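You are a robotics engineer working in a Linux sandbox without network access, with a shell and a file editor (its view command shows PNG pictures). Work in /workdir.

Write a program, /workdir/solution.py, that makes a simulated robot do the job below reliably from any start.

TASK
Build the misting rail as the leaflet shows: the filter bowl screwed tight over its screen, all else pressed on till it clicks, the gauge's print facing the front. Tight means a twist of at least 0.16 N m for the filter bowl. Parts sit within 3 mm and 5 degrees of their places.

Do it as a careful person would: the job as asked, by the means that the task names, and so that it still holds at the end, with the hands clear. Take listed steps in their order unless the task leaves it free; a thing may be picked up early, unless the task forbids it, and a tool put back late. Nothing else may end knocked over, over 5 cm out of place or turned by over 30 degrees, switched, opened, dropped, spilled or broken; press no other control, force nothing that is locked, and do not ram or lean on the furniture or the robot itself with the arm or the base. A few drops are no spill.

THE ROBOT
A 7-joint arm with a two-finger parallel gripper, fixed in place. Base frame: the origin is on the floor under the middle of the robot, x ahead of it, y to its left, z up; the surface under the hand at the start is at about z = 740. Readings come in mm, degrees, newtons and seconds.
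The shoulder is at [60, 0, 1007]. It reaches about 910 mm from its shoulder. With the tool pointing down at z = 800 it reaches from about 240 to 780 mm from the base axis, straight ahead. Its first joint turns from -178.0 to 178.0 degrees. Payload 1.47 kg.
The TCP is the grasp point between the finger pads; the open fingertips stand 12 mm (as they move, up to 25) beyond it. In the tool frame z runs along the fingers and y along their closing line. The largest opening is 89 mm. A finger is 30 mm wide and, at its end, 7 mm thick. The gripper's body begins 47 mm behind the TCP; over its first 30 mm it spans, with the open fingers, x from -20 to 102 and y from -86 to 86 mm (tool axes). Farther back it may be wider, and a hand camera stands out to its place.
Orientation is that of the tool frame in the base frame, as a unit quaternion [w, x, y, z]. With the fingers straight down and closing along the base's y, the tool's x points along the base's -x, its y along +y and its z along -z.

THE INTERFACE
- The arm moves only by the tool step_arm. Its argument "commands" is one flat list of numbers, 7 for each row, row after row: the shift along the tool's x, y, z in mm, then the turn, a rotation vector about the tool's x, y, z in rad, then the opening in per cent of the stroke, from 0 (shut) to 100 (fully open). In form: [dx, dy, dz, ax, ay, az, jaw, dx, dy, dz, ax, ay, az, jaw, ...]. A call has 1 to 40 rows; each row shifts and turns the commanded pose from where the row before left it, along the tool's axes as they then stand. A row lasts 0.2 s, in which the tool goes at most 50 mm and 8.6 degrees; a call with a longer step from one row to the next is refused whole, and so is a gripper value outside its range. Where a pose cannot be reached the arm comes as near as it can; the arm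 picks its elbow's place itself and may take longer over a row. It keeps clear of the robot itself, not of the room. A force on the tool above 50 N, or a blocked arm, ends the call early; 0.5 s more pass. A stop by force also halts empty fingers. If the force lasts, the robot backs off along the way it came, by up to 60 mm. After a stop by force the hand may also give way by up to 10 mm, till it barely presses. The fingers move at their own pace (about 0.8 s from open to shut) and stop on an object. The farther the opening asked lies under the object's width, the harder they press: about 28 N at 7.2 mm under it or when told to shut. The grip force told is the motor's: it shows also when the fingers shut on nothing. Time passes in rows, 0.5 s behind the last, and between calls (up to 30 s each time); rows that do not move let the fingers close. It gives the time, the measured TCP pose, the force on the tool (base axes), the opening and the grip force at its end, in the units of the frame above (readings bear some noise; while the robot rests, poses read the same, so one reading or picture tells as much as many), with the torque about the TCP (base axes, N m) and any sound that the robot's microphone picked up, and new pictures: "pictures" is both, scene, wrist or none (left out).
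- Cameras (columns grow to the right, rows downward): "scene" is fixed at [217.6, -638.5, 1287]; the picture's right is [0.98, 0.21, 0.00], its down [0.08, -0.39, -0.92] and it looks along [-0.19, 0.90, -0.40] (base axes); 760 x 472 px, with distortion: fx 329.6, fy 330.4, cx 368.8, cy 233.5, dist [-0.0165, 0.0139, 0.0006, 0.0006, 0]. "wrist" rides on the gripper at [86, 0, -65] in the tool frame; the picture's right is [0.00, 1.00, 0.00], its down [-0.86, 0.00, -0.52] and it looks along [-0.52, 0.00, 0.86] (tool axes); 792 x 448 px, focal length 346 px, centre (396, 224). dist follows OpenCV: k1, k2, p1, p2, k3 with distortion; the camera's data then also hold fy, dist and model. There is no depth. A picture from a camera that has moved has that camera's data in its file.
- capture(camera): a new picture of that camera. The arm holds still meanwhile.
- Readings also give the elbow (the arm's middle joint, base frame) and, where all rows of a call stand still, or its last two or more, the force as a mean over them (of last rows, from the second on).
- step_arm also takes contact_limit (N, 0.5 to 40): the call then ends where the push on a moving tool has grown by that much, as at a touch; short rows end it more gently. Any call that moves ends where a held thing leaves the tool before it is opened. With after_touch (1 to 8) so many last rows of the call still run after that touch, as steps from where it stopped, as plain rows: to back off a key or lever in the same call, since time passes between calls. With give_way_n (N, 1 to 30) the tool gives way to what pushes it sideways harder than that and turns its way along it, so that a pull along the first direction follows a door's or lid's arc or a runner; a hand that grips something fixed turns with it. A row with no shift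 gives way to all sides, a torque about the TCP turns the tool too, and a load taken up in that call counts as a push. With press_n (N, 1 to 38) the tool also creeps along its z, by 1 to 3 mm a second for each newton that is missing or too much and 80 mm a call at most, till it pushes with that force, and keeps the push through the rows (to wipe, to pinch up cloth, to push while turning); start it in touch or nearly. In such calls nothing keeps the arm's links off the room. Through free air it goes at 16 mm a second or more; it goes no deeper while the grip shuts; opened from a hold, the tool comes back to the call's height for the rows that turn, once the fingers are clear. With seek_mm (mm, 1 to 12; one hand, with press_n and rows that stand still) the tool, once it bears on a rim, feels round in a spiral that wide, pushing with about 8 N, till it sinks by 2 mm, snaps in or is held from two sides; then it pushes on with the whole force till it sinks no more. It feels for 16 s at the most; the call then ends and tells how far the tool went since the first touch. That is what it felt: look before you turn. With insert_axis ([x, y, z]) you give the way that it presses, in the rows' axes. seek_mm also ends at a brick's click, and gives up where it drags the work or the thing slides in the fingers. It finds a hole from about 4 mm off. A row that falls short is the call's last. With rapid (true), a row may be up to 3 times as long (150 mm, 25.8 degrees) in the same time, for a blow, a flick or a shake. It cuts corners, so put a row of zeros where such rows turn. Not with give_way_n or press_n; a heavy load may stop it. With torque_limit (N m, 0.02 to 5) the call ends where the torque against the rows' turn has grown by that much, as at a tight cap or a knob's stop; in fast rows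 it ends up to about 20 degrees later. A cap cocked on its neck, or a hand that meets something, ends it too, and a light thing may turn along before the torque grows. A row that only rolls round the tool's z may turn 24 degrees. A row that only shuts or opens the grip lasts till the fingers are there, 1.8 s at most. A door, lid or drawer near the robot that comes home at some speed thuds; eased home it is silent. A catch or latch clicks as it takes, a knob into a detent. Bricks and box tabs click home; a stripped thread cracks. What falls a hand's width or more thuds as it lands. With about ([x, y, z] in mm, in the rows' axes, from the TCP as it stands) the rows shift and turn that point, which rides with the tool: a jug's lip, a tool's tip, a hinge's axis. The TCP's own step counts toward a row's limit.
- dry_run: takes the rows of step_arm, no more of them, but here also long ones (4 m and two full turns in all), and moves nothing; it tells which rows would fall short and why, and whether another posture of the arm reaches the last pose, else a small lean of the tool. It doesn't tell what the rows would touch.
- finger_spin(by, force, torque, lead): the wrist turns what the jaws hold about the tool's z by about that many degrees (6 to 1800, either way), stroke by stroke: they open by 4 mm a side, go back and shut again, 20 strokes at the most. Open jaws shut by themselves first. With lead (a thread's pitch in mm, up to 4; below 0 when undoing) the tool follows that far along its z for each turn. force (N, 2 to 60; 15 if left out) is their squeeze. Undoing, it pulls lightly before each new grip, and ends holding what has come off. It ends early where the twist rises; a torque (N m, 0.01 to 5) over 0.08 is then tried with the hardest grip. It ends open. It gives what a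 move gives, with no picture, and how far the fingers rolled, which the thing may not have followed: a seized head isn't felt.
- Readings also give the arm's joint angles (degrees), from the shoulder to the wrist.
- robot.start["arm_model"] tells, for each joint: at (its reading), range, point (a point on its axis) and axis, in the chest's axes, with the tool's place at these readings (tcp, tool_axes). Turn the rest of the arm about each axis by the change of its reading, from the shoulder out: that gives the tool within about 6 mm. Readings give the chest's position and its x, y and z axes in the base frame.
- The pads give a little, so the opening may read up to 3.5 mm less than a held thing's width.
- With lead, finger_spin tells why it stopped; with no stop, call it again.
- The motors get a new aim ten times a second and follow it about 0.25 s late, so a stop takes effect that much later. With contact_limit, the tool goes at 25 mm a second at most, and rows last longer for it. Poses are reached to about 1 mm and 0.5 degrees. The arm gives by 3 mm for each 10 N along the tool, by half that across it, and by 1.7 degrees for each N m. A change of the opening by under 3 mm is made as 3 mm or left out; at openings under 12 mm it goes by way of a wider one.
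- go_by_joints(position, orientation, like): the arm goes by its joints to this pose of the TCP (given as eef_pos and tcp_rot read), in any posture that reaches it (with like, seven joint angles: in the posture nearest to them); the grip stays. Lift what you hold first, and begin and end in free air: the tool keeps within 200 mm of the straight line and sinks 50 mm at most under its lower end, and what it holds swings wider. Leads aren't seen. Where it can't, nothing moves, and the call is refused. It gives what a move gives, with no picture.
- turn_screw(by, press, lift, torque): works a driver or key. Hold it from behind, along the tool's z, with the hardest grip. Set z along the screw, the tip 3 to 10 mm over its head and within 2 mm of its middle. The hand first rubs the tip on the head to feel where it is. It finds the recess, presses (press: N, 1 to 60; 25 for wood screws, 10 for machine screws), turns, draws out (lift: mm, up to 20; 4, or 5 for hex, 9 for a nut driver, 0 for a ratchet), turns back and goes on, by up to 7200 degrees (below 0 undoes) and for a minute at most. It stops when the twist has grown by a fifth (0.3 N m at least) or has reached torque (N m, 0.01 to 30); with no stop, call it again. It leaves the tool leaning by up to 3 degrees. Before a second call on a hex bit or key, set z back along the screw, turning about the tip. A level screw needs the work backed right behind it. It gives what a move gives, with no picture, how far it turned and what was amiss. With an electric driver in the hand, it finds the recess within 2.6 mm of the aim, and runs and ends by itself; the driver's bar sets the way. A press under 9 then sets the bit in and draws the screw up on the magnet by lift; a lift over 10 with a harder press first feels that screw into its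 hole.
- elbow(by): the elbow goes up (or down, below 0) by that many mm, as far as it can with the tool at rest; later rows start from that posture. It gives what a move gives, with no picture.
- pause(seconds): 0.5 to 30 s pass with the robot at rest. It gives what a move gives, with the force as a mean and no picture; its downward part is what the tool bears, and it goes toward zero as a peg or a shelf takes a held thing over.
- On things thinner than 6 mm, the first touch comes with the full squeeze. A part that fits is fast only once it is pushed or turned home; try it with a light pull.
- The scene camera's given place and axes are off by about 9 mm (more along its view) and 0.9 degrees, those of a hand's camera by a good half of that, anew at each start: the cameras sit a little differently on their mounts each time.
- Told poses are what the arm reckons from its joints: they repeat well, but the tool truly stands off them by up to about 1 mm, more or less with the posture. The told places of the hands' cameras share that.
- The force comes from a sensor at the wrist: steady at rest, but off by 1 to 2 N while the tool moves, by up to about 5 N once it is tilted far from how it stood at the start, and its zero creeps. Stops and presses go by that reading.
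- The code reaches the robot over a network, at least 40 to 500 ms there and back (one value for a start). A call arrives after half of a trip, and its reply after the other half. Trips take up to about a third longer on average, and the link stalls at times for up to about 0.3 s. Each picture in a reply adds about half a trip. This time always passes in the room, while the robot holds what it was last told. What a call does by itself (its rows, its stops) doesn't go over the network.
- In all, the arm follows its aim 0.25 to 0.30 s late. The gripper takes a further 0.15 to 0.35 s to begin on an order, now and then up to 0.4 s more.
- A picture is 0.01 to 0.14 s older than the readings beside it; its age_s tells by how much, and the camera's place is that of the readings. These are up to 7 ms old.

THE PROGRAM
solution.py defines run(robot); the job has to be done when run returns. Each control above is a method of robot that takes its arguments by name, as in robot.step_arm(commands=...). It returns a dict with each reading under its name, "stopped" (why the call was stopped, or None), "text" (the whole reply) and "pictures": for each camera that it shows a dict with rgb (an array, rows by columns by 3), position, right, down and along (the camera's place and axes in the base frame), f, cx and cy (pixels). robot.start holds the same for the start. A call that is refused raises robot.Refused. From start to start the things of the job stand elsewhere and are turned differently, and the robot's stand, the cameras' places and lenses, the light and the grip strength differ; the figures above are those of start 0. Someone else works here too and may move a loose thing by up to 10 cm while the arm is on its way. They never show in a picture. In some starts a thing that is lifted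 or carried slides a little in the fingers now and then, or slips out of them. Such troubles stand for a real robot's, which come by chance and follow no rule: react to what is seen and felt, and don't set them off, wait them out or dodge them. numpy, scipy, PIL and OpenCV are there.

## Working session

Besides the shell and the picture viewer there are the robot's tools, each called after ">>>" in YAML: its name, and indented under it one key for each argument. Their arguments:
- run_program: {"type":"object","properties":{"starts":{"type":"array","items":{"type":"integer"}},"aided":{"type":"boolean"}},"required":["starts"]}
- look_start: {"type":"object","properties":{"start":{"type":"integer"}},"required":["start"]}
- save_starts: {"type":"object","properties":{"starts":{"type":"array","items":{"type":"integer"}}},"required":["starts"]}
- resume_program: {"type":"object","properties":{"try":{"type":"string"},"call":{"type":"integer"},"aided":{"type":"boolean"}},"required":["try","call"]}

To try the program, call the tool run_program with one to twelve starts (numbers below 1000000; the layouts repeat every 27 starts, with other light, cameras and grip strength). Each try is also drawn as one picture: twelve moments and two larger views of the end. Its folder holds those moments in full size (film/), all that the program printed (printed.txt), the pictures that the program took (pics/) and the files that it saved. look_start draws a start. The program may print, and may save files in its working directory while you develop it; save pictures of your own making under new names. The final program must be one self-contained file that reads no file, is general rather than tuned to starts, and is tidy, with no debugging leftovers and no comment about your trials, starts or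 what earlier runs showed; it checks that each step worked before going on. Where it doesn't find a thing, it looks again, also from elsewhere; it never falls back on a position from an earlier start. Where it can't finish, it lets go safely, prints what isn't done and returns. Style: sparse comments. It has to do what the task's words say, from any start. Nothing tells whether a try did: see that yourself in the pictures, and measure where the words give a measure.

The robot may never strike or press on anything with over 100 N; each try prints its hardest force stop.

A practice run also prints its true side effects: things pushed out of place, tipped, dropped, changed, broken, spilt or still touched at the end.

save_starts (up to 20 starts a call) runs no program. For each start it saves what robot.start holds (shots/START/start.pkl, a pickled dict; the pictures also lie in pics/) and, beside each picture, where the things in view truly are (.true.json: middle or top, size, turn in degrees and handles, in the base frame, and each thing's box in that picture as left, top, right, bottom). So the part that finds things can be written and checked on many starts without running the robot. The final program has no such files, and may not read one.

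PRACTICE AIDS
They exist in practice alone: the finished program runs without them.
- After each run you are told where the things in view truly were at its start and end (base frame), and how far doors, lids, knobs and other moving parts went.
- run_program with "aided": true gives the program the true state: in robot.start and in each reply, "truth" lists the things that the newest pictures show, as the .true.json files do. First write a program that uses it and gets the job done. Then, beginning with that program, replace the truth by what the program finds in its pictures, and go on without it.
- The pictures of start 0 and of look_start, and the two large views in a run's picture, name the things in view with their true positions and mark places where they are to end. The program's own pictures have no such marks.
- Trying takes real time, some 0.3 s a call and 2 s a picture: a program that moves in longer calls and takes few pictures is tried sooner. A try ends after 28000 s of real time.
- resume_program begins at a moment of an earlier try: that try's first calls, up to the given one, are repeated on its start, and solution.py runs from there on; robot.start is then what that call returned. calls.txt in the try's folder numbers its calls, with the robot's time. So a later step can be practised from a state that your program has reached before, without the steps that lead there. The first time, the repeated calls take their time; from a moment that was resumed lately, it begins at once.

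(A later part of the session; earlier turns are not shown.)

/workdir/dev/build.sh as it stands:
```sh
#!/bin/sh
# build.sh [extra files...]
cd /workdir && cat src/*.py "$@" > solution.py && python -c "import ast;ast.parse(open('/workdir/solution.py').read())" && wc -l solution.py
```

View /workdir/pics/l013.png

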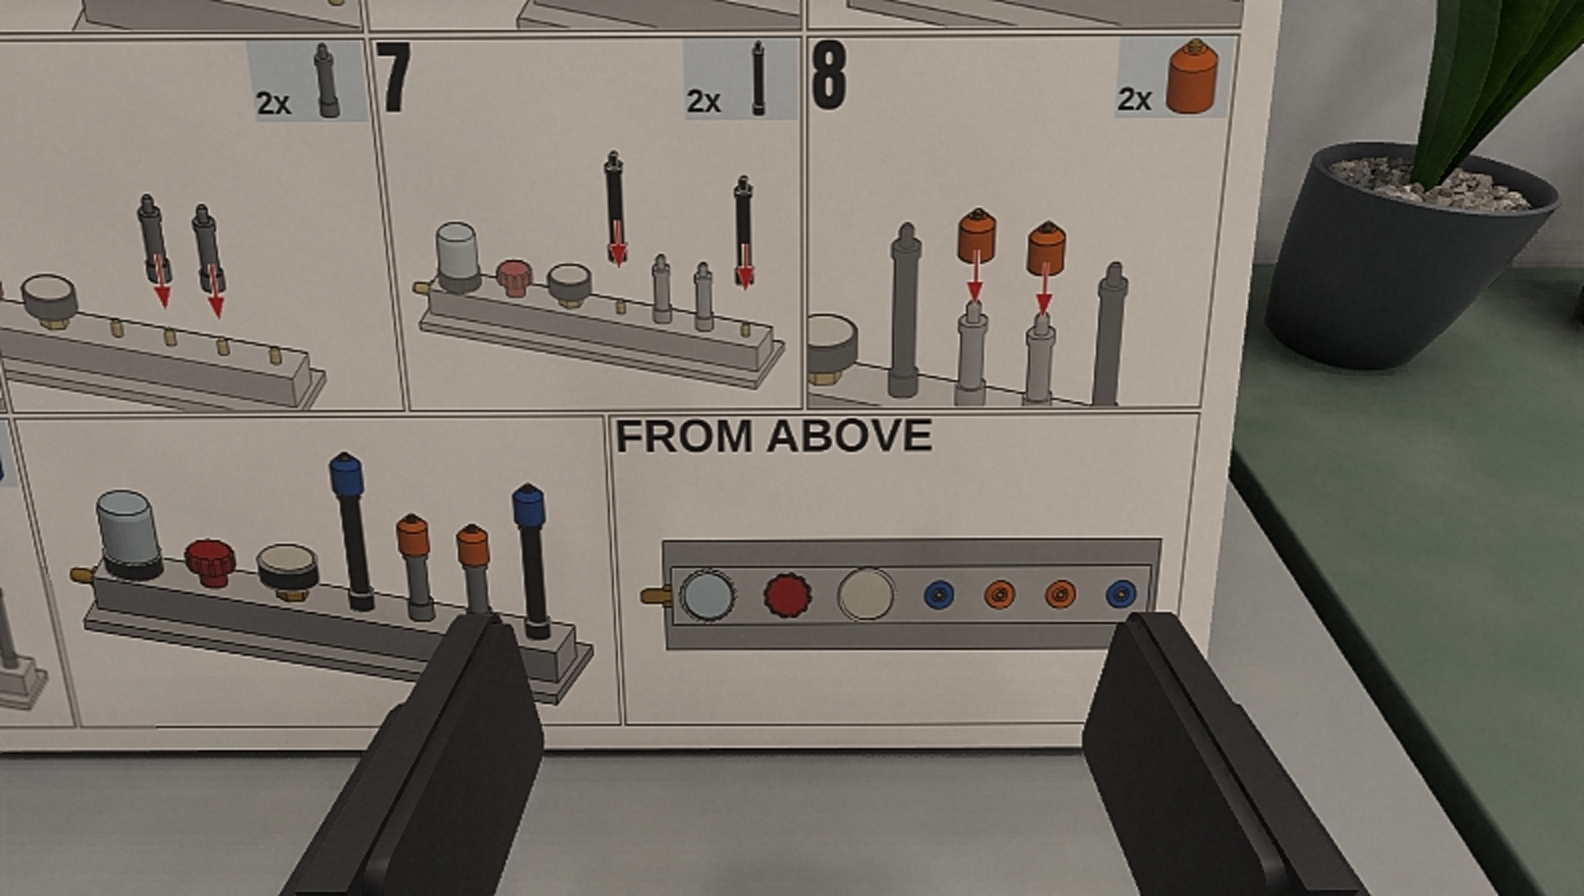

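```bash
cd /workdir && cp -r src bak/src_l && dev/build.sh && awk 'length>120' solution.py; python3 /tmp/unused.py; grep -n "#" solution.py | cut -c1-170; grep -n "open(\|pickle\|truth\|print(" solution.py; cat src/1_shapes.py
```

```text
2268 solution.py
unused def run
always given find_parts unusual
always given find_parts spots
19:# Along the manifold: the filter head, then the six spigots.
152:# bulk: cylinders (radius, from, to) that enclose it; grip: the width and the stretch to hold.
302:# Colours as log brightness, log red/green and log blue/green against the bench: mean, spread.
413:            # Edge strength from 0 to 1, as a vector at twice the edge normal's angle.
427:        # The rest go by the tone against that of the wider surroundings.
522:    # Every side of the part has to find its edges.
526:    # A nozzle's ends look much alike but for its brass tip.
596:# How steeply a part's axis rises when it has tipped over onto two of its rims.
719:    # Till the camera's mounting is known, each picture may be off by some pixels.
895:            # One view alone may mislead; it will do only in a search, where a closer look follows.
985:        # A pose that hides its faint edges matches well, so the length of edge that it accounts for counts more.
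1004:# How far the first joint may turn towards the mast behind the arm.
1404:# The leaflet's steps: the part, its station, and its height over the manifold.
1409:# What it costs a plan to move another part out of the way, and to set a part down for a new grip.
1645:# Where to feel for a pin: across the fingers' closing line, and along it.
1658:    # Looking
1723:            # Bare spigots look alike, so the head has to fit too.
1794:            seen = seen.nudged(0.0, 180 * UP)  # Its two ends are alike.
1813:    # Handling
1980:    # Fitting
2008:                # A large offset counts only once a second view bears it out.
2047:                # It does not lift off, so it has taken hold.
2050:            # Where the part went plainly deeper than here, it may have been on the pin.
2110:        # A thread that binds at once is crossed.
2198:            # Where a step keeps failing, the part may not lie as it was seen.
2222:            print(f'Setback: {trouble}.')
2268:    print('Not done: ' + ', '.join(left) if left else 'The misting rail is built.')
"""Builds the misting rail. Lengths are in mm, angles in degrees, forces in N."""
import contextlib
import copy
import functools
import itertools

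import cv2
import numpy as np
from scipy import ndimage
from scipy.optimize import least_squares
from scipy.spatial import ConvexHull
from scipy.spatial.transform import Rotation

BENCH = 740.0
RAIL_TOP = 776.0
PEG_FOOT = 755.0
UP = np.array([0.0, 0.0, 1.0])

# Along the manifold: the filter head, then the six spigots.
STATIONS = (-135.1, -80.0, -25.0, 25.0, 67.0, 109.0, 151.0)


class Trouble(Exception):
    """A step did not work out; place is where a part that went missing was last."""

    def __init__(self, message, place=None):
        super().__init__(message)
        self.place = place


def norm(v):
    return np.linalg.norm(v, axis=-1)


def unit(v):
    return v / np.maximum(norm(v), 1e-9)[..., None]


def heading(angle):
    a = np.radians(angle)
    return np.stack([np.cos(a), np.sin(a), 0.0 * a], -1)


def bearing(v):
    return np.degrees(np.arctan2(v[..., 1], v[..., 0]))


def wrap(angle):
    return (angle + 180.0) % 360.0 - 180.0


def turn(vector):
    return Rotation.from_rotvec(vector, degrees=True).as_matrix()


def turn_between(a, b):
    """The rotation vector from frame a to frame b, in a's axes."""
    return Rotation.from_matrix(a.T @ b).as_rotvec(degrees=True)


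def frame(axis):
    """A frame with the given z axis; its x is as near to level as can be."""
    x = np.cross(UP, axis) if abs(axis[2]) < 0.99 else np.cross([0.0, 1.0, 0.0], axis)
    return np.column_stack([unit(x), np.cross(axis, unit(x)), axis])


class Shape:
    """A solid of revolution: rows of radius, height and the colour up to the next row."""

    def __init__(self, rows, bulk, grip=None, clear_from=np.inf, bore=0.0, open_ended=False):
        self.profile = np.array([row[:2] for row in rows], float)
        self.colours = [row[2] for row in rows[:-1]]
        self.bulk = bulk
        self.grip = grip
        self.clear_from = clear_from
        self.bore = bore
        self.radius, self.length = self.profile.max(0)
        self.rims = [row for row in self.profile[int(open_ended):] if row[0] > 0]
        self.rims += [(bore, clear_from)] if bore else []

    def seen(self, points, eye):
        """Which points the solid itself does not hide from the eye."""
        steps = np.geomspace(0.5, 1.5 * max(self.length, 2 * self.radius), 18)
        ray = points[:, None] + unit(eye - points)[:, None] * steps[:, None]
        heights = self.profile[:, 1] + 1e-6 * np.arange(len(self.profile))
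        wall = np.interp(ray[..., 2], heights, self.profile[:, 0], 0, 0)
        out = norm(ray[..., :2])
        return ~((out < wall - 0.12) & (out >= self.bore) & (ray[..., 2] < self.clear_from)).any(1)

    def outline(self, eye, spacing):
        """Points and tangents of the rims and silhouettes that show from the eye."""
        points, tangents = [], []
        for r, z in self.rims:
            angles = np.linspace(0, 360, int(6.3 * r / spacing) + 4, endpoint=False)
            points.append(r * heading(angles) + z * UP)
            tangents.append(heading(angles + 90))
        for (r0, z0), (r1, z1) in zip(self.profile, self.profile[1:]):
            if z1 - z0 < 2:
                continue
            graze = (r0 + (r1 - r0) / (z1 - z0) * (eye[2] - z0)) / max(norm(eye[:2]), 1e-6)
            if abs(graze) >= 1:
                continue
            share = np.linspace(0.08, 0.92, int((z1 - z0) / spacing) + 2)[:, None]
            for side in (-1, 1):
                out = heading(bearing(eye) + side * np.degrees(np.arccos(graze)))
                edge = out * (r1 - r0) + (z1 - z0) * UP
                points.append(out * r0 + z0 * UP + share * edge)
                tangents.append(np.tile(unit(edge), (len(share), 1)))
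        points, tangents = np.vstack(points), np.vstack(tangents)
        shown = self.seen(points, eye)
        return points[shown], tangents[shown]

    def patches(self, eye):
        """For each colour, surface points that face the eye and the area that each shows."""
        found = {}
        out = heading(np.arange(0.0, 360.0, 30.0))
        for (r0, z0), (r1, z1), colour in zip(self.profile, self.profile[1:], self.colours):
            if colour is None:
                continue
            for share in (0.3, 0.7):
                r = r0 + share * (r1 - r0)
                points = r * out + (z0 + share * (z1 - z0)) * UP
                area = r * ((out * (z1 - z0) - (r1 - r0) * UP) * unit(eye - points)).sum(1)
                found.setdefault(colour, []).append(np.column_stack([points, area]))
        for colour, rows in found.items():
            rows = np.vstack(rows)
            rows = rows[rows[:, 3] > 0]
            rows = rows[self.seen(rows[:, :3], eye)]
            if len(rows):
                yield colour, rows[:, :3], rows[:, 3]


def riser_shape(length, colour):
    rows = [(0, 0, 'dark'), (4.3, 0, colour), (8.45, 0, colour), (8.45, 13, None), (6.4, 13, colour),
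            (6.4, length - 6.3, None), (7.9, length - 6.3, colour), (7.9, length, colour),
            (3.85, length, colour), (3.85, length + 9, None), (2.6, length + 12, None), (0, length + 12)]
    return Shape(rows, [(8.5, 0, length), (4, length, length + 12)], grip=(15.8, length - 6.3, length))


def riser_tip_shape(colour):
    rows = [(6.4, 0, colour), (6.4, 10, None), (7.9, 10, colour), (7.9, 16.3, colour), (3.85, 16.3, colour),
            (3.85, 25.3, None), (2.6, 28.3, None), (0, 28.3)]
    return Shape(rows, [(8, 0, 28.3)], open_ended=True)


def nozzle_shape(colour):
    rows = [(0, 0, None), (4.3, 0, colour), (10, 0, colour), (10, 19, colour), (4.8, 24, None),
            (2.7, 24, None), (2.7, 27, None), (0, 27)]
    return Shape(rows, [(10, 0, 21), (5, 21, 27)], grip=(20, 0, 19))


# bulk: cylinders (radius, from, to) that enclose it; grip: the width and the stretch to hold.
SHAPES = {
    'filter screen': Shape(
        [(0, 0, 'dark'), (5.5, 0, 'light'), (9.6, 0, 'grey'), (9.6, 34, 'light'), (5.5, 34, 'dark'), (0, 34)],
        [(9.6, 0, 34)], grip=(19.2, 0, 34)),
    'filter bowl': Shape(
        [(0, 0, None), (14.8, 0, 'dark'), (19.3, 0, 'dark'), (19.3, 14, None), (18, 14, 'glass'),
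         (18, 48, None), (16.5, 53.5, 'glass'), (0, 54)],
        [(19.3, 0, 54)], grip=(38, 0, 49), clear_from=14, bore=14.8),
    'valve wheel': Shape(
        [(0, 0, 'dark'), (4.3, 0, 'red'), (8.8, 0, 'red'), (8.8, 14.5, 'red'), (16.3, 14.5, 'red'),
         (16.3, 23, 'red'), (14.2, 26, 'red'), (0, 26)],
        [(9, 0, 14.5), (16.5, 14.5, 26)], grip=(32.5, 14.5, 23.5)),
    'pressure gauge': Shape(
        [(0, 0, 'dark'), (4.3, 0, 'brass'), (10.2, 0, 'brass'), (10.2, 13.6, 'dark'), (20, 13.6, 'dark'),
         (20, 28.7, None), (17.9, 30, 'light'), (0, 30)],
        [(11, 0, 13.6), (20, 13.6, 30)], grip=(40, 13.6, 28.7)),
    'short riser': riser_shape(55, 'grey'),
    'long riser': riser_shape(95, 'dark'),
    'short riser tip': riser_tip_shape('grey'),
    'long riser tip': riser_tip_shape('dark'),
    'orange nozzle': nozzle_shape('orange'),
    'blue nozzle': nozzle_shape('blue'),
    'filter head': Shape(
        [(14.2, 0, 'dark'), (14.2, 7.8, 'dark'), (4.85, 7.8, 'dark'), (4.85, 17.7, None), (3, 21, None), (0, 21)],
        [(14.2, 0, 8), (5, 8, 21)]),
    'spigot': Shape(
        [(3.85, 0, 'brass'), (3.85, 9, 'brass'), (2.57, 12, 'brass'), (0, 12)], [(4, 0, 12)]),
}


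class Part:
    """A round part; foot is the middle of its lower end and rot's z its axis."""

    def __init__(self, kind, foot, rot):
        self.kind, self.foot, self.rot = kind, np.array(foot, float), rot
        self.shape = SHAPES[kind]

    @property
    def axis(self):
        return self.rot[:, 2]

    @property
    def middle(self):
        return self.foot + self.axis * self.shape.length / 2

    @property
    def lowest(self):
        return self.foot[2] + (self.shape.profile @ [-norm(self.axis[:2]), self.axis[2]]).min()

    def carried(self, pos, rot):
        """This part, given in the frame (pos, rot), in that frame's parent."""
        return Part(self.kind, pos + rot @ self.foot, rot @ self.rot)

    def within(self, pos, rot):
        return Part(self.kind, (self.foot - pos) @ rot, rot.T @ self.rot)

    def nudged(self, shift, spin=(0.0, 0.0, 0.0)):
        rot = turn(spin) @ self.rot
        return Part(self.kind, self.middle + shift - rot[:, 2] * self.shape.length / 2, rot)

    def distance(self, points):
        offset = points - self.foot
        z = offset @ self.axis
        out = np.sqrt(np.maximum((offset * offset).sum(-1) - z * z, 0))
        return np.min([np.maximum(out - r, np.maximum(low - z, z - high))
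                       for r, low, high in self.shape.bulk], 0)


class Block:
    """A box, given by two corners in the frame (origin, rot)."""

    def __init__(self, origin, rot, low, high):
        self.origin, self.rot = origin, rot
        self.low, self.high = np.array(low, float), np.array(high, float)

    def distance(self, points):
        local = (points - self.origin) @ self.rot
        beyond = np.maximum(self.low - local, local - self.high)
        return norm(np.maximum(beyond, 0)) + np.minimum(beyond.max(-1), 0)

    def corners(self):
        return self.origin + np.array(list(itertools.product(*zip(self.low, self.high)))) @ self.rot.T


def column(foot, half_width, height):
    return Block(foot, np.eye(3), (-half_width, -half_width, 0), (half_width, half_width, height))


class Rail:
    """The manifold; its front is at -y when the filter head is at -x."""

    def __init__(self, x, y, yaw):
        self.pose = np.array([x, y, yaw])
        self.origin, self.rot = np.array([x, y, RAIL_TOP]), turn(yaw * UP)
        self.stations = [Part('spigot' if i else 'filter head', self.origin + s * self.rot[:, 0], self.rot)
                         for i, s in enumerate(STATIONS)]
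        self.plate = Block(self.origin, self.rot, (-167, -40, -36), (177, 40, -30))
        self.body = Block(self.origin, self.rot, (-159, -21, -36), (169, 21, 0))
        self.inlet = Block(self.origin, self.rot, (-183, -9, -26), (-160, 9, -6))
        self.solids = [self.plate, self.body, self.inlet] + self.stations


class Strip:
    """The wooden strip on whose pegs the risers come."""

    def __init__(self, centre, yaw):
        origin, rot = np.array([*centre, BENCH]), turn(yaw * UP)
        self.board = Block(origin, rot, (-93, -28, 0), (93, 28, PEG_FOOT - BENCH))
        self.pegs = [origin + along * rot[:, 0] for along in (-66, -22, 22, 66)]
        self.solids = [self.board] + [Block(peg, rot, (-4, -4, 0), (4, 4, 26)) for peg in self.pegs]


def resting(kind, spot, axis, floor=BENCH):
    """The part at rest with its middle over the spot."""
    part = Part(kind, spot - axis * SHAPES[kind].length / 2, frame(axis))
    return part.nudged((floor - part.lowest) * UP)


def part_spheres(part):
    spheres = []
    for r, low, high in part.shape.bulk:
        inset = min(0.6 * r, (high - low) / 2)
        for z in np.linspace(low + inset, high - inset, int((high - low) / 12) + 2):
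            spheres.append((*(part.foot + z * part.axis), np.hypot(r, inset)))
    return np.array(spheres)


def placed(spheres, pos, rot):
    return pos[:, None] + spheres[:, :3] @ rot.transpose(0, 2, 1)


def clearance(centres, radii, solids, cap=40.0):
    """The least gap from each set of spheres to the solids."""
    least = np.full(len(centres), cap)
    if len(centres):
        middle = centres.mean(0)
        spread = norm(centres - middle).max(0) + radii
        for solid in solids:
            near = solid.distance(middle) < spread + cap
            if near.any():
                least = np.minimum(least, (solid.distance(centres[:, near]) - radii[near]).min(1))
    return least


def gap_to(part, solids):
    spheres = part_spheres(part)
    return clearance(spheres[None, :, :3], spheres[:, 3], solids)[0]
```

```bash
cd /workdir && cat src/2_vision.py
```

```text
# Colours as log brightness, log red/green and log blue/green against the bench: mean, spread.
COLOURS = {
    'red': ((-0.65, 0.88, -0.04), (1.05, 0.42, 0.2)),
    'orange': ((-0.4, 0.6, -0.66), (0.85, 0.2, 0.3)),
    'blue': ((-0.5, -0.41, 0.52), (0.85, 0.26, 0.24)),
    'brass': ((-0.3, 0.17, -0.55), (1.2, 0.22, 0.42)),
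    'nozzle tip': ((-0.9, 0.22, -0.8), (1.2, 0.17, 0.45)),
    'wood': ((-0.15, 0.28, -0.45), (0.6, 0.13, 0.2)),
    'dark': ((-1.05, 0.0, 0.0), (0.55, 0.25, 0.25)),
    'light': ((0.3, 0.0, 0.0), (0.33, 0.15, 0.15)),
    'grey': ((-0.55, 0.0, 0.0), (0.4, 0.17, 0.17)),
    'glass': ((-0.15, -0.02, 0.04), (0.45, 0.12, 0.12)),
}


def fingertip(opening):
    """How far the fingertips stand beyond the TCP."""
    return np.sqrt(54.7 ** 2 - (opening / 2 - 9.4) ** 2) - 30.04


def quaternion_frame(q):
    return Rotation.from_quat(np.roll(q, -1)).as_matrix()


class Camera:
    """What is learnt of the wrist camera: its mounting error and how the bench looks in it."""

    def __init__(self):
        self.mount = np.zeros(6)
        self.bench = np.full(3, 128.0)

    def balance(self, views):
        pixels = np.vstack([v.rgb[:290:4, ::4].reshape(-1, 3) for v in views]) + 8.0
        logs = np.log(pixels)
        centre = np.median(logs, 0)
        for _ in range(8):
            off = logs - centre
            near = (np.abs(off.mean(1)) < 0.3) & (np.ptp(off, axis=1) < 0.08)
            centre = np.median(logs[near], 0) if near.any() else centre
        self.bench = np.exp(centre)


class View:
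    """One picture of the wrist camera."""

    def __init__(self, reply, camera):
        picture = reply['pictures']['wrist']
        self.camera, self.rgb = camera, picture['rgb']
        self.told_pos = np.array(picture['position'], float)
        u, _, vt = np.linalg.svd(np.column_stack([picture['right'], picture['down'], picture['along']]))
        self.told_rot = u @ vt
        self.focal, self.centre = picture['f'], np.array([picture['cx'], picture['cy']]) - 0.5
        self.tool_pos, self.tool_rot = np.array(reply['eef_pos'], float), quaternion_frame(reply['tcp_rot'])
        self.opening = reply['gripper_width']
        self.size = np.array(self.rgb.shape[1::-1])
        self.maps = {}

    def from_tool(self):
        """The same picture, with all places told in the tool frame."""
        view = copy.copy(self)
        view.told_pos, view.told_rot = (self.told_pos - self.tool_pos) @ self.tool_rot, self.tool_rot.T @ self.told_rot
        view.tool_pos, view.tool_rot = np.zeros(3), np.eye(3)
        return view

    def pose(self, mount=None):
        mount = self.camera.mount if mount is None else mount
        return self.told_pos + self.told_rot @ mount[:3], self.told_rot @ turn(mount[3:])

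    def project(self, points, mount=None):
        pos, rot = self.pose(mount)
        local = (points - pos) @ rot
        return self.focal * local[..., :2] / np.maximum(local[..., 2:], 1.0) + self.centre

    def rays(self, pixels):
        flat = (pixels - self.centre) / self.focal
        return np.concatenate([flat, np.ones_like(flat[..., :1])], -1) @ self.pose()[1].T

    def scale(self, point):
        """Pixels for each mm at the point."""
        pos, rot = self.pose()
        return self.focal / max((point - pos) @ rot[:, 2], 1.0)

    def shows(self, points, margin=6):
        """Which points are in the picture and not behind a finger."""
        pixels = self.project(points)
        shown = ((pixels > margin) & (pixels < self.size - margin)).all(-1)
        eye = (self.pose()[0] - self.tool_pos) @ self.tool_rot
        local = (points - self.tool_pos) @ self.tool_rot
        tip = fingertip(self.opening)
        for x in (17, 8, 0, -8, -17):
            share = (eye[0] - x) / np.maximum(eye[0] - local[..., 0], 1e-3)
            y, z = np.abs(eye[1] + share * (local[..., 1] - eye[1])), eye[2] + share * (local[..., 2] - eye[2])
            beside = y - self.opening / 2
            shown &= ~((share < 1) & (z < tip + 3) & (beside > -1.5) & (beside < 11 + 0.45 * (tip - z))
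                       & (np.abs(local[..., 1]) > self.opening / 2 + 2.5))
        return shown

    def map(self, name):
        if name not in self.maps:
            self.maps[name] = self.make_map(name).astype(np.float16)
        return self.maps[name]

    def make_map(self, name):
        rgb, bench = self.rgb.astype(np.float32), np.float32(self.camera.bench)
        if name == 'smooth':
            return cv2.GaussianBlur(np.sqrt((rgb + 4) / bench) * 190, (0, 0), 0.7)
        if name == 'tone':
            ratio = (cv2.GaussianBlur(rgb, (0, 0), 0.6) + 8) / bench
            red, green, blue = np.log(ratio).transpose(2, 0, 1)
            return np.dstack([np.log(ratio.mean(2)), red - green, blue - green])
        if name == 'edge':
            # Edge strength from 0 to 1, as a vector at twice the edge normal's angle.
            dx, dy = (cv2.Sobel(np.float32(self.map('smooth')), -1, *d) / 8 for d in ((1, 0), (0, 1)))
            double = np.dstack([(dx * dx - dy * dy).sum(2), 2 * (dx * dy).sum(2)])
            power = norm(double)[..., None]
            return double / (power + 1e-6) * np.sqrt(power) / (np.sqrt(power) + 7)
        if name == 'thing':
            return cv2.morphologyEx(np.uint8(self.map('odd') > 0.3), cv2.MORPH_CLOSE, np.ones((9, 9)))
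        tone = np.float32(self.map('tone'))
        if name == 'plain':
            return norm(tone / np.float32([0.45, 0.1, 0.1])) < 1
        if name == 'speck':
            yellow = cv2.GaussianBlur(tone[..., 1] - tone[..., 2], (0, 0), 1)
            speck = cv2.morphologyEx(yellow, cv2.MORPH_TOPHAT, np.ones((15, 15)))
            return cv2.dilate(np.clip(speck * 5 - 0.2, 0, 1), np.ones((7, 7)))
        # The rest go by the tone against that of the wider surroundings.
        small = np.uint8(np.clip(cv2.resize(tone, None, fx=0.25, fy=0.25) * 70 + 160, 0, 255))
        contrast = tone - (np.float32(cv2.resize(cv2.medianBlur(small, 31), tuple(self.size))) - 159.5) / 70
        if name == 'tinted':
            return norm(contrast[..., 1:]) > 0.2
        return np.clip(norm(contrast / np.float32([0.6, 0.4, 0.4])) * 1.2 - 0.2, 0, 1)

    def pick(self, image, pixels):
        at = np.clip(np.rint(pixels), 0, self.size - 1).astype(int)
        return np.float32(image[at[..., 1], at[..., 0]])

    def sample(self, name, pixels):
        """A map's values at the pixels, or how like a colour they are."""
        if name not in COLOURS:
            return self.pick(self.map(name), pixels)
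        mean, spread = np.float32(COLOURS[name])
        off = (self.sample('tone', pixels) - mean) / spread
        if name in ('dark', 'light'):
            off[..., 0] *= off[..., 0] * mean[0] < 0
        return 1 / (1 + (off * off).sum(-1) ** 2 / 2)

    def interpolate(self, name, grid):
        """A map's values at a grid of places between the pixels."""
        left, top = np.clip(grid.min((0, 1)) - 3, 0, self.size - 2).astype(int)
        right, bottom = np.clip(grid.max((0, 1)) + 4, 2, self.size).astype(int)
        patch, at = np.float32(self.map(name)[top:bottom, left:right]), np.float32(grid - [left, top])
        return cv2.remap(patch, at[..., 0], at[..., 1], cv2.INTER_CUBIC, borderMode=cv2.BORDER_REPLICATE)

    def normals(self, points, tangents):
        pixels = self.project(points)
        along = unit(self.project(points + 0.1 * tangents) - pixels)
        return pixels, along[:, ::-1] * [-1, 1]

    def edge_support(self, pixels, normals):
        """How strong an edge crosses each normal, from -1 to 1."""
        double = np.column_stack([normals[:, 0] ** 2 - normals[:, 1] ** 2, 2 * normals[:, 0] * normals[:, 1]])
        return (self.sample('edge', pixels) * double).sum(-1)

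    def edge_offsets(self, pixels, normals, reach):
        """How far along each normal the likeliest edge lies, and its strength."""
        steps = np.arange(-reach - 1, reach + 1.01, 0.25)
        lines = self.interpolate('smooth', pixels[:, None] + normals[:, None] * steps[:, None])
        slope, steps = norm(lines[:, 4:] - lines[:, :-4]), steps[2:-2]
        peak = (slope[:, 1:-1] >= slope[:, :-2]) & (slope[:, 1:-1] > slope[:, 2:])
        merit = np.minimum(slope[:, 1:-1], 25) * peak * np.exp(-(steps[1:-1] / reach) ** 2)
        best, rows = merit.argmax(1) + 1, np.arange(len(pixels))
        a, b, c = (slope[rows, best + k] for k in (-1, 0, 1))
        offsets = steps[best] + 0.125 * np.clip((a - c) / np.minimum(a - 2 * b + c, -1e-6), -1, 1)
        return offsets, b * (merit.max(1) > 0)


def unhidden(view, points, screens):
    shown = view.shows(points)
    if screens and len(points):
        eye = view.pose()[0]
        steps = np.arange(4.0, min(norm(eye - points[0]), 220), 6)
        ray = points[:, None] + unit(eye - points)[:, None] * steps[:, None]
        for solid in screens:
            shown &= (solid.distance(ray) > 0.5).all(1)
    return shown


def outline(view, part, screens=(), pixels_apart=3.0):
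    """The part's edges that the view shows, in the part's frame, and their share of all."""
    eye = (view.pose()[0] - part.foot) @ part.rot
    spacing = max(pixels_apart / view.scale(part.middle), part.shape.radius / 8)
    points, tangents = part.shape.outline(eye, spacing)
    shown = unhidden(view, part.foot + points @ part.rot.T, screens)
    return points[shown], tangents[shown], shown.mean()


def traced(view, part, points, tangents, slack):
    """For points of a part's outline: the edge support within some pixels, and the foreshortening."""
    world, along = part.foot + points @ part.rot.T, tangents @ part.rot.T
    pixels, normals = view.normals(world, along)
    near = pixels + np.arange(-slack, slack + 1)[:, None, None] * normals
    stretch = norm(view.project(world + along) - pixels) / view.scale(part.middle)
    return view.edge_support(near, normals).max(0), stretch


def match(view, part, reach, screens=()):
    """How well the part fits the picture (0 to 1) at the best shift within reach, and that shift."""
    points, tangents, share = outline(view, part, screens)
    if share < 0.45 or len(points) < 8:
        return None, np.zeros(2)
    pixels, normals = view.normals(part.foot + points @ part.rot.T, tangents @ part.rot.T)
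    patches = []
    for colour, spots, area in part.shape.patches((view.pose()[0] - part.foot) @ part.rot):
        spots = part.foot + spots @ part.rot.T
        shown = unhidden(view, spots, screens)
        if shown.any():
            weight = area[shown] / np.sqrt(area[shown].sum())
            patches.append((colour, view.project(spots[shown]), weight))
    total = sum(weight.sum() for _, _, weight in patches) + 1e-6

    # Every side of the part has to find its edges.
    sides = np.maximum((pixels - pixels.mean(0)) @ heading(np.arange(0.0, 360.0, 60.0))[:, :2].T, 0) + 1e-3
    sides /= sides.sum(0)

    # A nozzle's ends look much alike but for its brass tip.
    tip = part.foot + (part.shape.length - 1) * part.axis
    pointed = 'nozzle' in part.kind and part.axis @ unit(view.pose()[0] - tip) > -0.3

    def merit(shifts):
        edges = view.edge_support(pixels + shifts[:, None], normals)
        edges = 0.7 * edges.mean(1) + 0.3 * (edges @ sides).min(1)
        colours = sum(view.sample(c, at + shifts[:, None]) @ weight for c, at, weight in patches) / total
        brass = 0.8 + 0.4 * view.sample('nozzle tip', view.project(tip) + shifts) if pointed else 1
        return np.sqrt(np.maximum(edges, 1e-3) * np.maximum(colours, 1e-3)) * brass

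    best, reach = np.zeros(2), reach * view.scale(part.middle)
    step = max(1.0, reach / 7)
    while True:
        line = np.arange(-round(reach / step), round(reach / step) + 1) * step
        shifts = best + np.stack(np.meshgrid(line, line), -1).reshape(-1, 2)
        merits = merit(shifts)
        best = shifts[merits.argmax()]
        if step <= 1:
            return float(merits.max()), best
        reach, step = step, max(1.0, step / 3)


def slid(view, part, shift, ways=np.eye(3)[:2]):
    """The part moved by a shift in the picture; it goes along two ways, by default on its level."""
    slope = view.project(part.middle + ways) - view.project(part.middle)
    damping = (0.12 * view.scale(part.middle)) ** 2 * np.eye(2)
    return part.nudged(np.linalg.solve(slope @ slope.T + damping, slope @ shift) @ ways)


def fit(views, model, spread, reaches, screens=()):
    """Fits the edges of model(x) = (parts, camera mount) to the views; x is about 0 +- spread."""
    spread = np.array(spread, float)
    x = np.zeros(len(spread))
    for reach in reaches:
        parts, mount = model(x)
        varied = [model(x + step) for step in 0.01 * np.eye(len(x))]
        slopes, offsets, weights = [], [], []
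        for view, (i, part) in itertools.product(views, enumerate(parts)):
            points, tangents, _ = outline(view, part, screens, 2.0)
            if len(points) < 5:
                continue
            world = part.foot + points @ part.rot.T
            normals = view.normals(world, tangents @ part.rot.T)[1]
            pixels = view.project(world, mount)
            offset, strength = view.edge_offsets(pixels, normals, reach)
            moved = [view.project(p[i].foot + points @ p[i].rot.T, m) for p, m in varied]
            slopes.append(((np.array(moved) - pixels) * normals).sum(2).T / 0.01)
            offsets.append(offset)
            weights.append(np.clip((strength - 3) / 12, 0, 1))
        if not slopes:
            break
        slopes, offsets, weights = np.vstack(slopes), np.concatenate(offsets), np.concatenate(weights)
        prior, step = 4 / spread ** 2, np.zeros(len(x))
        for _ in range(5):
            robust = weights / (1 + ((offsets - slopes @ step) * 3 / reach) ** 2)
            step = np.linalg.solve(slopes.T @ (slopes * robust[:, None]) + np.diag(prior),
                                   slopes.T @ (robust * offsets) - prior * x)
        x += step
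    return x


def settle(views, part, reaches, screens=()):
    """Refines the place and heading of a part that is at rest."""
    def model(x):
        return [part.nudged([x[0], x[1], 0.0], x[2] * UP)], None
    spin = 15 if abs(part.axis[2]) < 0.9 else 1e-3
    return model(fit(views, model, (6, 6, spin), reaches, screens))[0][0]
```

```bash
cd /workdir && grep -l Traceback runs/*/printed.txt | tail; for f in $(grep -l Traceback runs/0[5-8]*/printed.txt); do echo $f; tail -4 $f; done
```

```text
runs/021_start35/printed.txt
runs/051_start229/printed.txt
runs/051_start229/printed.txt
    if self.bench.done >= 2: raise KeyboardInterrupt
                             ^^^^^^^^^^^^^^^^^^^^^^^
KeyboardInterrupt
```

>>> run_program:
  starts: [400,401,402,403,404,405,406]

```text
start 400: the program ran to its end; ended at 1253 s after 675 calls; force stops 0; side effects: none; picture: runs/082_start400/film.png
truly, at the start (base frame, mm): mist manifold middle [676.0, 333.0, 768.0], turned -89.0 degrees; filter screen middle [551.0, 447.0, 757.0], turned 15.0 degrees; filter bowl middle [664.0, 567.0, 759.0], turned -30.0 degrees; valve wheel middle [444.0, 190.0, 753.0], turned 109.0 degrees; pressure gauge middle [564.0, 504.0, 755.0], turned -23.0 degrees; long riser middle [538.0, 369.0, 808.0], turned -92.0 degrees; blue nozzle middle [484.0, 75.0, 750.0], turned -151.0 degrees; short riser middle [533.0, 238.0, 788.0], turned -92.0 degrees; orange nozzle middle [608.0, 21.0, 750.0], turned -13.0 degrees; short riser middle [535.0, 282.0, 788.0], turned -92.0 degrees; orange nozzle middle [593.0, 179.0, 750.0], turned 59.0 degrees; long riser middle [536.0, 326.0, 808.0], turned -92.0 degrees; blue nozzle middle [615.0, 105.0, 750.0], turned 109.0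 degrees; peg strip middle [535.0, 304.0, 753.0], turned -92.0 degrees
truly, at the end (base frame, mm): mist manifold middle [630.0, 281.0, 768.0], turned -89.0 degrees; filter screen middle [626.0, 413.0, 801.0], turned 2.0 degrees; filter bowl middle [627.0, 413.0, 804.0], turned 96.0 degrees; valve wheel middle [628.0, 358.0, 789.0], turned 90.0 degrees; pressure gauge middle [629.0, 303.0, 791.0], turned -89.0 degrees; long riser middle [633.0, 127.0, 830.0], turned -120.0 degrees; blue nozzle middle [633.0, 127.0, 885.0], turned -68.0 degrees; short riser middle [631.0, 211.0, 810.0], turned -101.0 degrees; orange nozzle middle [631.0, 211.0, 845.0], turned -158.0 degrees; short riser middle [632.0, 169.0, 810.0], turned -79.0 degrees; orange nozzle middle [632.0, 169.0, 845.0], turned -57.0 degrees; long riser middle [630.0, 253.0, 830.0], turned -100.0 degrees; blue nozzle middle [630.0, 253.0, 885.0], turned 167.0 degrees
The misting rail is built.

start 401: the program ran to its end; ended at 966 s after 555 calls; force stops 0; side effects: none; picture: runs/082_start401/film.png
truly, at the start (base frame, mm): mist manifold middle [672.0, 54.0, 768.0], turned -87.0 degrees; filter screen middle [622.0, 434.0, 757.0], turned -59.0 degrees; filter bowl middle [690.0, 573.0, 759.0], turned -72.0 degrees; valve wheel middle [679.0, 449.0, 753.0], turned 152.0 degrees; pressure gauge middle [429.0, 419.0, 755.0], turned -126.0 degrees; long riser middle [456.0, 169.0, 808.0], turned -75.0 degrees; blue nozzle middle [582.0, 235.0, 750.0], turned -155.0 degrees; short riser middle [491.0, 41.0, 788.0], turned -75.0 degrees; orange nozzle middle [585.0, 162.0, 750.0], turned -85.0 degrees; short riser middle [480.0, 84.0, 788.0], turned -75.0 degrees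; orange nozzle middle [581.0, 356.0, 750.0], turned -123.0 degrees; long riser middle [468.0, 126.0, 808.0], turned -75.0 degrees; blue nozzle middle [527.0, 302.0, 750.0], turned -162.0 degrees
truly, at the end (base frame, mm): mist manifold middle [672.0, 54.0, 768.0], turned -87.0 degrees; filter screen middle [666.0, 186.0, 801.0], turned -69.0 degrees; filter bowl middle [666.0, 186.0, 804.0], turned -159.0 degrees; valve wheel middle [668.0, 131.0, 789.0], turned 174.0 degrees; pressure gauge middle [671.0, 76.0, 791.0], turned -87.0 degrees; long riser middle [673.0, 26.0, 830.0], turned -95.0 degrees; blue nozzle middle [673.0, 26.0, 885.0], turned 103.0 degrees; short riser middle [675.0, -15.0, 810.0], turned -90.0 degrees; orange nozzle middle [677.0, -57.0, 845.0], turned 154.0 degrees; short riser middle [677.0, -57.0, 810.0], turned -111.0 degrees; orange nozzle middle [675.0, -15.0, 845.0], turned -165.0 degrees; long riser middle [679.0, -99.0, 830.0], turned -101.0 degrees; blue nozzle middle [680.0, -99.0, 885.0], turned -97.0 degrees
Setback: the filter bowl is not where it was seen.
The misting rail is built.

start 402: the program ran to its end; ended at 1003 s after 553 calls; force stops 0; side effects: none; picture: runs/082_start402/film.png
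truly, at the start (base frame, mm): mist manifold middle [658.0, 203.0, 768.0], turned -82.0 degrees; filter screen middle [479.0, 519.0, 757.0], turned -118.0 degrees; filter bowl middle [637.0, 546.0, 767.0], turned -112.0 degrees; valve wheel middle [598.0, 458.0, 753.0], turned -121.0 degrees; pressure gauge middle [512.0, 355.0, 755.0], turned -60.0 degrees; long riser middle [500.0, 257.0, 808.0], turned -85.0 degrees; blue nozzle middle [442.0, 151.0, 750.0], turned 176.0 degrees; short riser middle [511.0, 125.0, 788.0], turned -85.0 degrees; orange nozzle middle [488.0, 12.0, 750.0], turned -42.0 degrees; short riser middle [507.0, 169.0, 788.0], turned -85.0 degrees; orange nozzle middle [545.0, 63.0, 750.0], turned -132.0 degrees; long riser middle [503.0, 213.0, 808.0], turned -85.0 degrees; blue nozzle middle [756.0, 210.0, 750.0], turned -136.0 degrees; peg strip middle [505.0, 191.0, 753.0], turned -85.0 degrees
truly, at the end (base frame, mm): mist manifold middle [658.0, 203.0, 768.0], turned -82.0 degrees; filter screen middle [638.0, 333.0, 801.0], turned -139.0 degrees; filter bowl middle [638.0, 334.0, 804.0], turned -118.0 degrees; valve wheel middle [647.0, 279.0, 789.0], turned -154.0 degrees; pressure gauge middle [655.0, 225.0, 791.0], turned -82.0 degrees; long riser middle [662.0, 175.0, 830.0], turned -97.0 degrees; blue nozzle middle [662.0, 175.0, 885.0], turned -161.0 degrees; short riser middle [668.0, 134.0, 810.0], turned -86.0 degrees; orange nozzle middle [674.0, 92.0, 845.0], turned -82.0 degrees; short riser middle [674.0, 92.0, 810.0], turned -108.0 degrees; orange nozzle middle [668.0, 134.0, 845.0], turned -171.0 degrees; long riser middle [681.0, 51.0, 830.0], turned -107.0 degrees; blue nozzle middle [681.0, 51.0, 885.0],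 turned 158.0 degrees
Setback: the filter bowl is not where it was seen.
The misting rail is built.

start 403: the program ran to its end; ended at 1125 s after 602 calls; force stops 0; side effects: none; picture: runs/082_start403/film.png
truly, at the start (base frame, mm): mist manifold middle [709.0, 222.0, 768.0], turned -89.0 degrees; filter screen middle [513.0, 459.0, 757.0], turned -38.0 degrees; filter bowl middle [598.0, 408.0, 759.0], turned -129.0 degrees; valve wheel middle [456.0, 314.0, 753.0], turned 29.0 degrees; pressure gauge middle [515.0, 383.0, 755.0], turned -146.0 degrees; long riser middle [535.0, 148.0, 808.0], turned -91.0 degrees; blue nozzle middle [601.0, 228.0, 750.0], turned -98.0 degrees; short riser middle [531.0, 16.0, 788.0], turned -91.0 degrees; orange nozzle middle [458.0, 147.0, 750.0], turned 59.0 degrees; short riser middle [532.0, 60.0, 788.0], turned -91.0 degrees; orange nozzle middle [510.0, -94.0, 750.0], turned -32.0 degrees; long riser middle [534.0, 104.0, 808.0], turned -91.0 degrees; blue nozzle middle [457.0, -2.0, 750.0], turned -85.0 degrees; peg strip middle [533.0, 82.0, 753.0], turned -91.0 degrees
truly, at the end (base frame, mm): mist manifold middle [679.0, 197.0, 768.0], turned -89.0 degrees; filter screen middle [675.0, 329.0, 801.0], turned -60.0 degrees; filter bowl middle [676.0, 329.0, 804.0], turned -142.0 degrees; valve wheel middle [677.0, 274.0, 789.0], turned -10.0 degrees; pressure gauge middle [678.0, 219.0, 791.0], turned -89.0 degrees; long riser middle [679.0, 169.0, 830.0], turned -90.0 degrees; blue nozzle middle [682.0, 43.0, 885.0], turned 169.0 degrees; short riser middle [680.0, 127.0, 810.0], turned -80.0 degrees; orange nozzle middle [681.0, 85.0, 845.0], turned -89.0 degrees; short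 riser middle [681.0, 85.0, 810.0], turned -110.0 degrees; orange nozzle middle [680.0, 127.0, 845.0], turned -167.0 degrees; long riser middle [682.0, 43.0, 830.0], turned -99.0 degrees; blue nozzle middle [679.0, 169.0, 885.0], turned -168.0 degrees
The misting rail is built.

start 404: the program ran to its end; ended at 975 s after 527 calls; force stops 0; side effects: none; picture: runs/082_start404/film.png
truly, at the start (base frame, mm): mist manifold middle [702.0, 55.0, 768.0], turned 94.0 degrees; filter screen middle [573.0, 524.0, 757.0], turned -111.0 degrees; filter bowl middle [662.0, 483.0, 767.0], turned -79.0 degrees; valve wheel middle [560.0, 439.0, 753.0], turned 90.0 degrees; pressure gauge middle [589.0, 303.0, 755.0], turned 19.0 degrees; long riser middle [514.0, 264.0, 808.0], turned -92.0 degrees; blue nozzle middle [511.0, -99.0, 750.0], turned 55.0 degrees; short riser middle [509.0, 132.0, 788.0], turned -92.0 degrees; orange nozzle middle [579.0, -16.0, 750.0], turned -96.0 degrees; short riser middle [511.0, 176.0, 788.0], turned -92.0 degrees; orange nozzle middle [473.0, 73.0, 750.0], turned 9.0 degrees; long riser middle [512.0, 220.0, 808.0], turned -92.0 degrees; blue nozzle middle [606.0, 44.0, 750.0], turned 86.0 degrees; peg strip middle [512.0, 198.0, 753.0], turned -92.0 degrees
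truly, at the end (base frame, mm): mist manifold middle [702.0, 55.0, 768.0], turned 94.0 degrees; filter screen middle [710.0, -76.0, 801.0], turned -175.0 degrees; filter bowl middle [710.0, -77.0, 804.0], turned 16.0 degrees; valve wheel middle [707.0, -22.0, 789.0], turned 34.0 degrees; pressure gauge middle [703.0, 33.0, 791.0], turned 94.0 degrees; long riser middle [700.0, 83.0, 830.0], turned -117.0 degrees; blue nozzle middle [691.0, 209.0, 885.0], turned -166.0 degrees; short riser middle [697.0, 125.0, 810.0], turned -98.0 degrees; orange nozzle middle [697.0, 125.0, 845.0], turned -176.0 degrees; short riser middle [694.0, 167.0, 810.0], turned -123.0 degrees; orange nozzle middle [694.0, 167.0, 845.0], turned 174.0 degrees; long riser middle [691.0, 209.0, 830.0], turned -98.0 degrees; blue nozzle middle [700.0, 83.0, 885.0], turned -87.0 degrees
The misting rail is built.

start 405: the program ran to its end; ended at 1206 s after 667 calls; force stops 0; side effects: none; picture: runs/082_start405/film.png
truly, at the start (base frame, mm): mist manifold middle [560.0, 332.0, 768.0], turned -37.0 degrees; filter screen middle [288.0, 344.0, 757.0], turned -18.0 degrees; filter bowl middle [469.0, 578.0, 759.0], turned 60.0 degrees; valve wheel middle [285.0, 566.0, 753.0], turned -153.0 degrees; pressure gauge middle [387.0, 263.0, 755.0], turned 53.0 degrees; long riser middle [489.0, 235.0, 808.0], turned -74.0 degrees; blue nozzle middle [619.0, 71.0, 750.0], turned 152.0 degrees; short riser middle [525.0, 108.0, 788.0], turned -74.0 degrees; orange nozzle middle [659.0, 23.0, 750.0], turned 17.0 degrees; short riser middle [513.0, 151.0, 788.0], turned -74.0 degrees; orange nozzle middle [837.0, 147.0, 750.0], turned 123.0 degrees; long riser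 middle [501.0, 193.0, 808.0], turned -74.0 degrees; blue nozzle middle [557.0, -14.0, 750.0], turned -85.0 degrees; peg strip middle [507.0, 172.0, 753.0], turned -74.0 degrees; misting rail leaflet middle [732.0, 445.0, 873.0], turned -47.0 degrees
truly, at the end (base frame, mm): mist manifold middle [560.0, 332.0, 768.0], turned -37.0 degrees; filter screen middle [453.0, 411.0, 801.0], turned -34.0 degrees; filter bowl middle [454.0, 410.0, 804.0], turned -135.0 degrees; valve wheel middle [498.0, 377.0, 789.0], turned -151.0 degrees; pressure gauge middle [542.0, 345.0, 791.0], turned -38.0 degrees; long riser middle [683.0, 240.0, 830.0], turned -76.0 degrees; blue nozzle middle [582.0, 315.0, 885.0], turned -146.0 degrees; short riser middle [616.0, 290.0, 810.0], turned -61.0 degrees; orange nozzle middle [616.0, 290.0, 845.0], turned -146.0 degrees; short riser middle [650.0, 265.0, 810.0], turned -81.0 degrees; orange nozzle middle [650.0, 265.0, 845.0], turned -82.0 degrees; long riser middle [582.0, 315.0, 830.0], turned -71.0 degrees; blue nozzle middle [683.0, 240.0, 885.0], turned -86.0 degrees
Setback: the pressure gauge is not where it was seen.
The misting rail is built.

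start 406: the program ran to its end; ended at 980 s after 533 calls; force stops 0; side effects: none; picture: runs/082_start406/film.png
truly, at the start (base frame, mm): mist manifold middle [617.0, 322.0, 768.0], turned -109.0 degrees; filter screen middle [493.0, 547.0, 757.0], turned -119.0 degrees; filter bowl middle [689.0, 584.0, 767.0], turned -68.0 degrees; valve wheel middle [461.0, 608.0, 753.0], turned 117.0 degrees; pressure gauge middle [420.0, 382.0, 755.0], turned -50.0 degrees; long riser middle [478.0, 307.0, 808.0], turned -94.0 degrees; blue nozzle middle [409.0, -14.0, 750.0], turned -22.0 degrees; short riser middle [469.0, 175.0, 788.0], turned -94.0 degrees; orange nozzle middle [471.0, 67.0, 750.0], turned -71.0 degrees; short riser middle [472.0, 219.0, 788.0], turned -94.0 degrees; orange nozzle middle [632.0, 102.0, 750.0], turned 35.0 degrees; long riser middle [475.0, 263.0, 808.0], turned -94.0 degrees; blue nozzle middle [394.0, 210.0, 750.0], turned 177.0 degrees
truly, at the end (base frame, mm): mist manifold middle [593.0, 280.0, 768.0], turned -108.0 degrees; filter screen middle [633.0, 405.0, 801.0], turned -137.0 degrees; filter bowl middle [634.0, 405.0, 804.0], turned -170.0 degrees; valve wheel middle [617.0, 353.0, 789.0], turned 98.0 degrees; pressure gauge middle [600.0, 301.0, 791.0], turned -108.0 degrees; long riser middle [584.0, 253.0, 830.0], turned -101.0 degrees; blue nozzle middle [544.0, 134.0, 885.0], turned -59.0 degrees; short riser middle [571.0, 214.0, 810.0], turned -91.0 degrees; orange nozzle middle [557.0, 174.0, 845.0], turned -109.0 degrees; short riser middle [557.0, 174.0, 810.0], turned -101.0 degrees; orange nozzle middle [571.0, 214.0, 845.0], turned 151.0 degrees; long riser middle [544.0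, 134.0, 830.0], turned -112.0 degrees; blue nozzle middle [584.0, 253.0, 885.0], turned 109.0 degrees
The misting rail is built.
```

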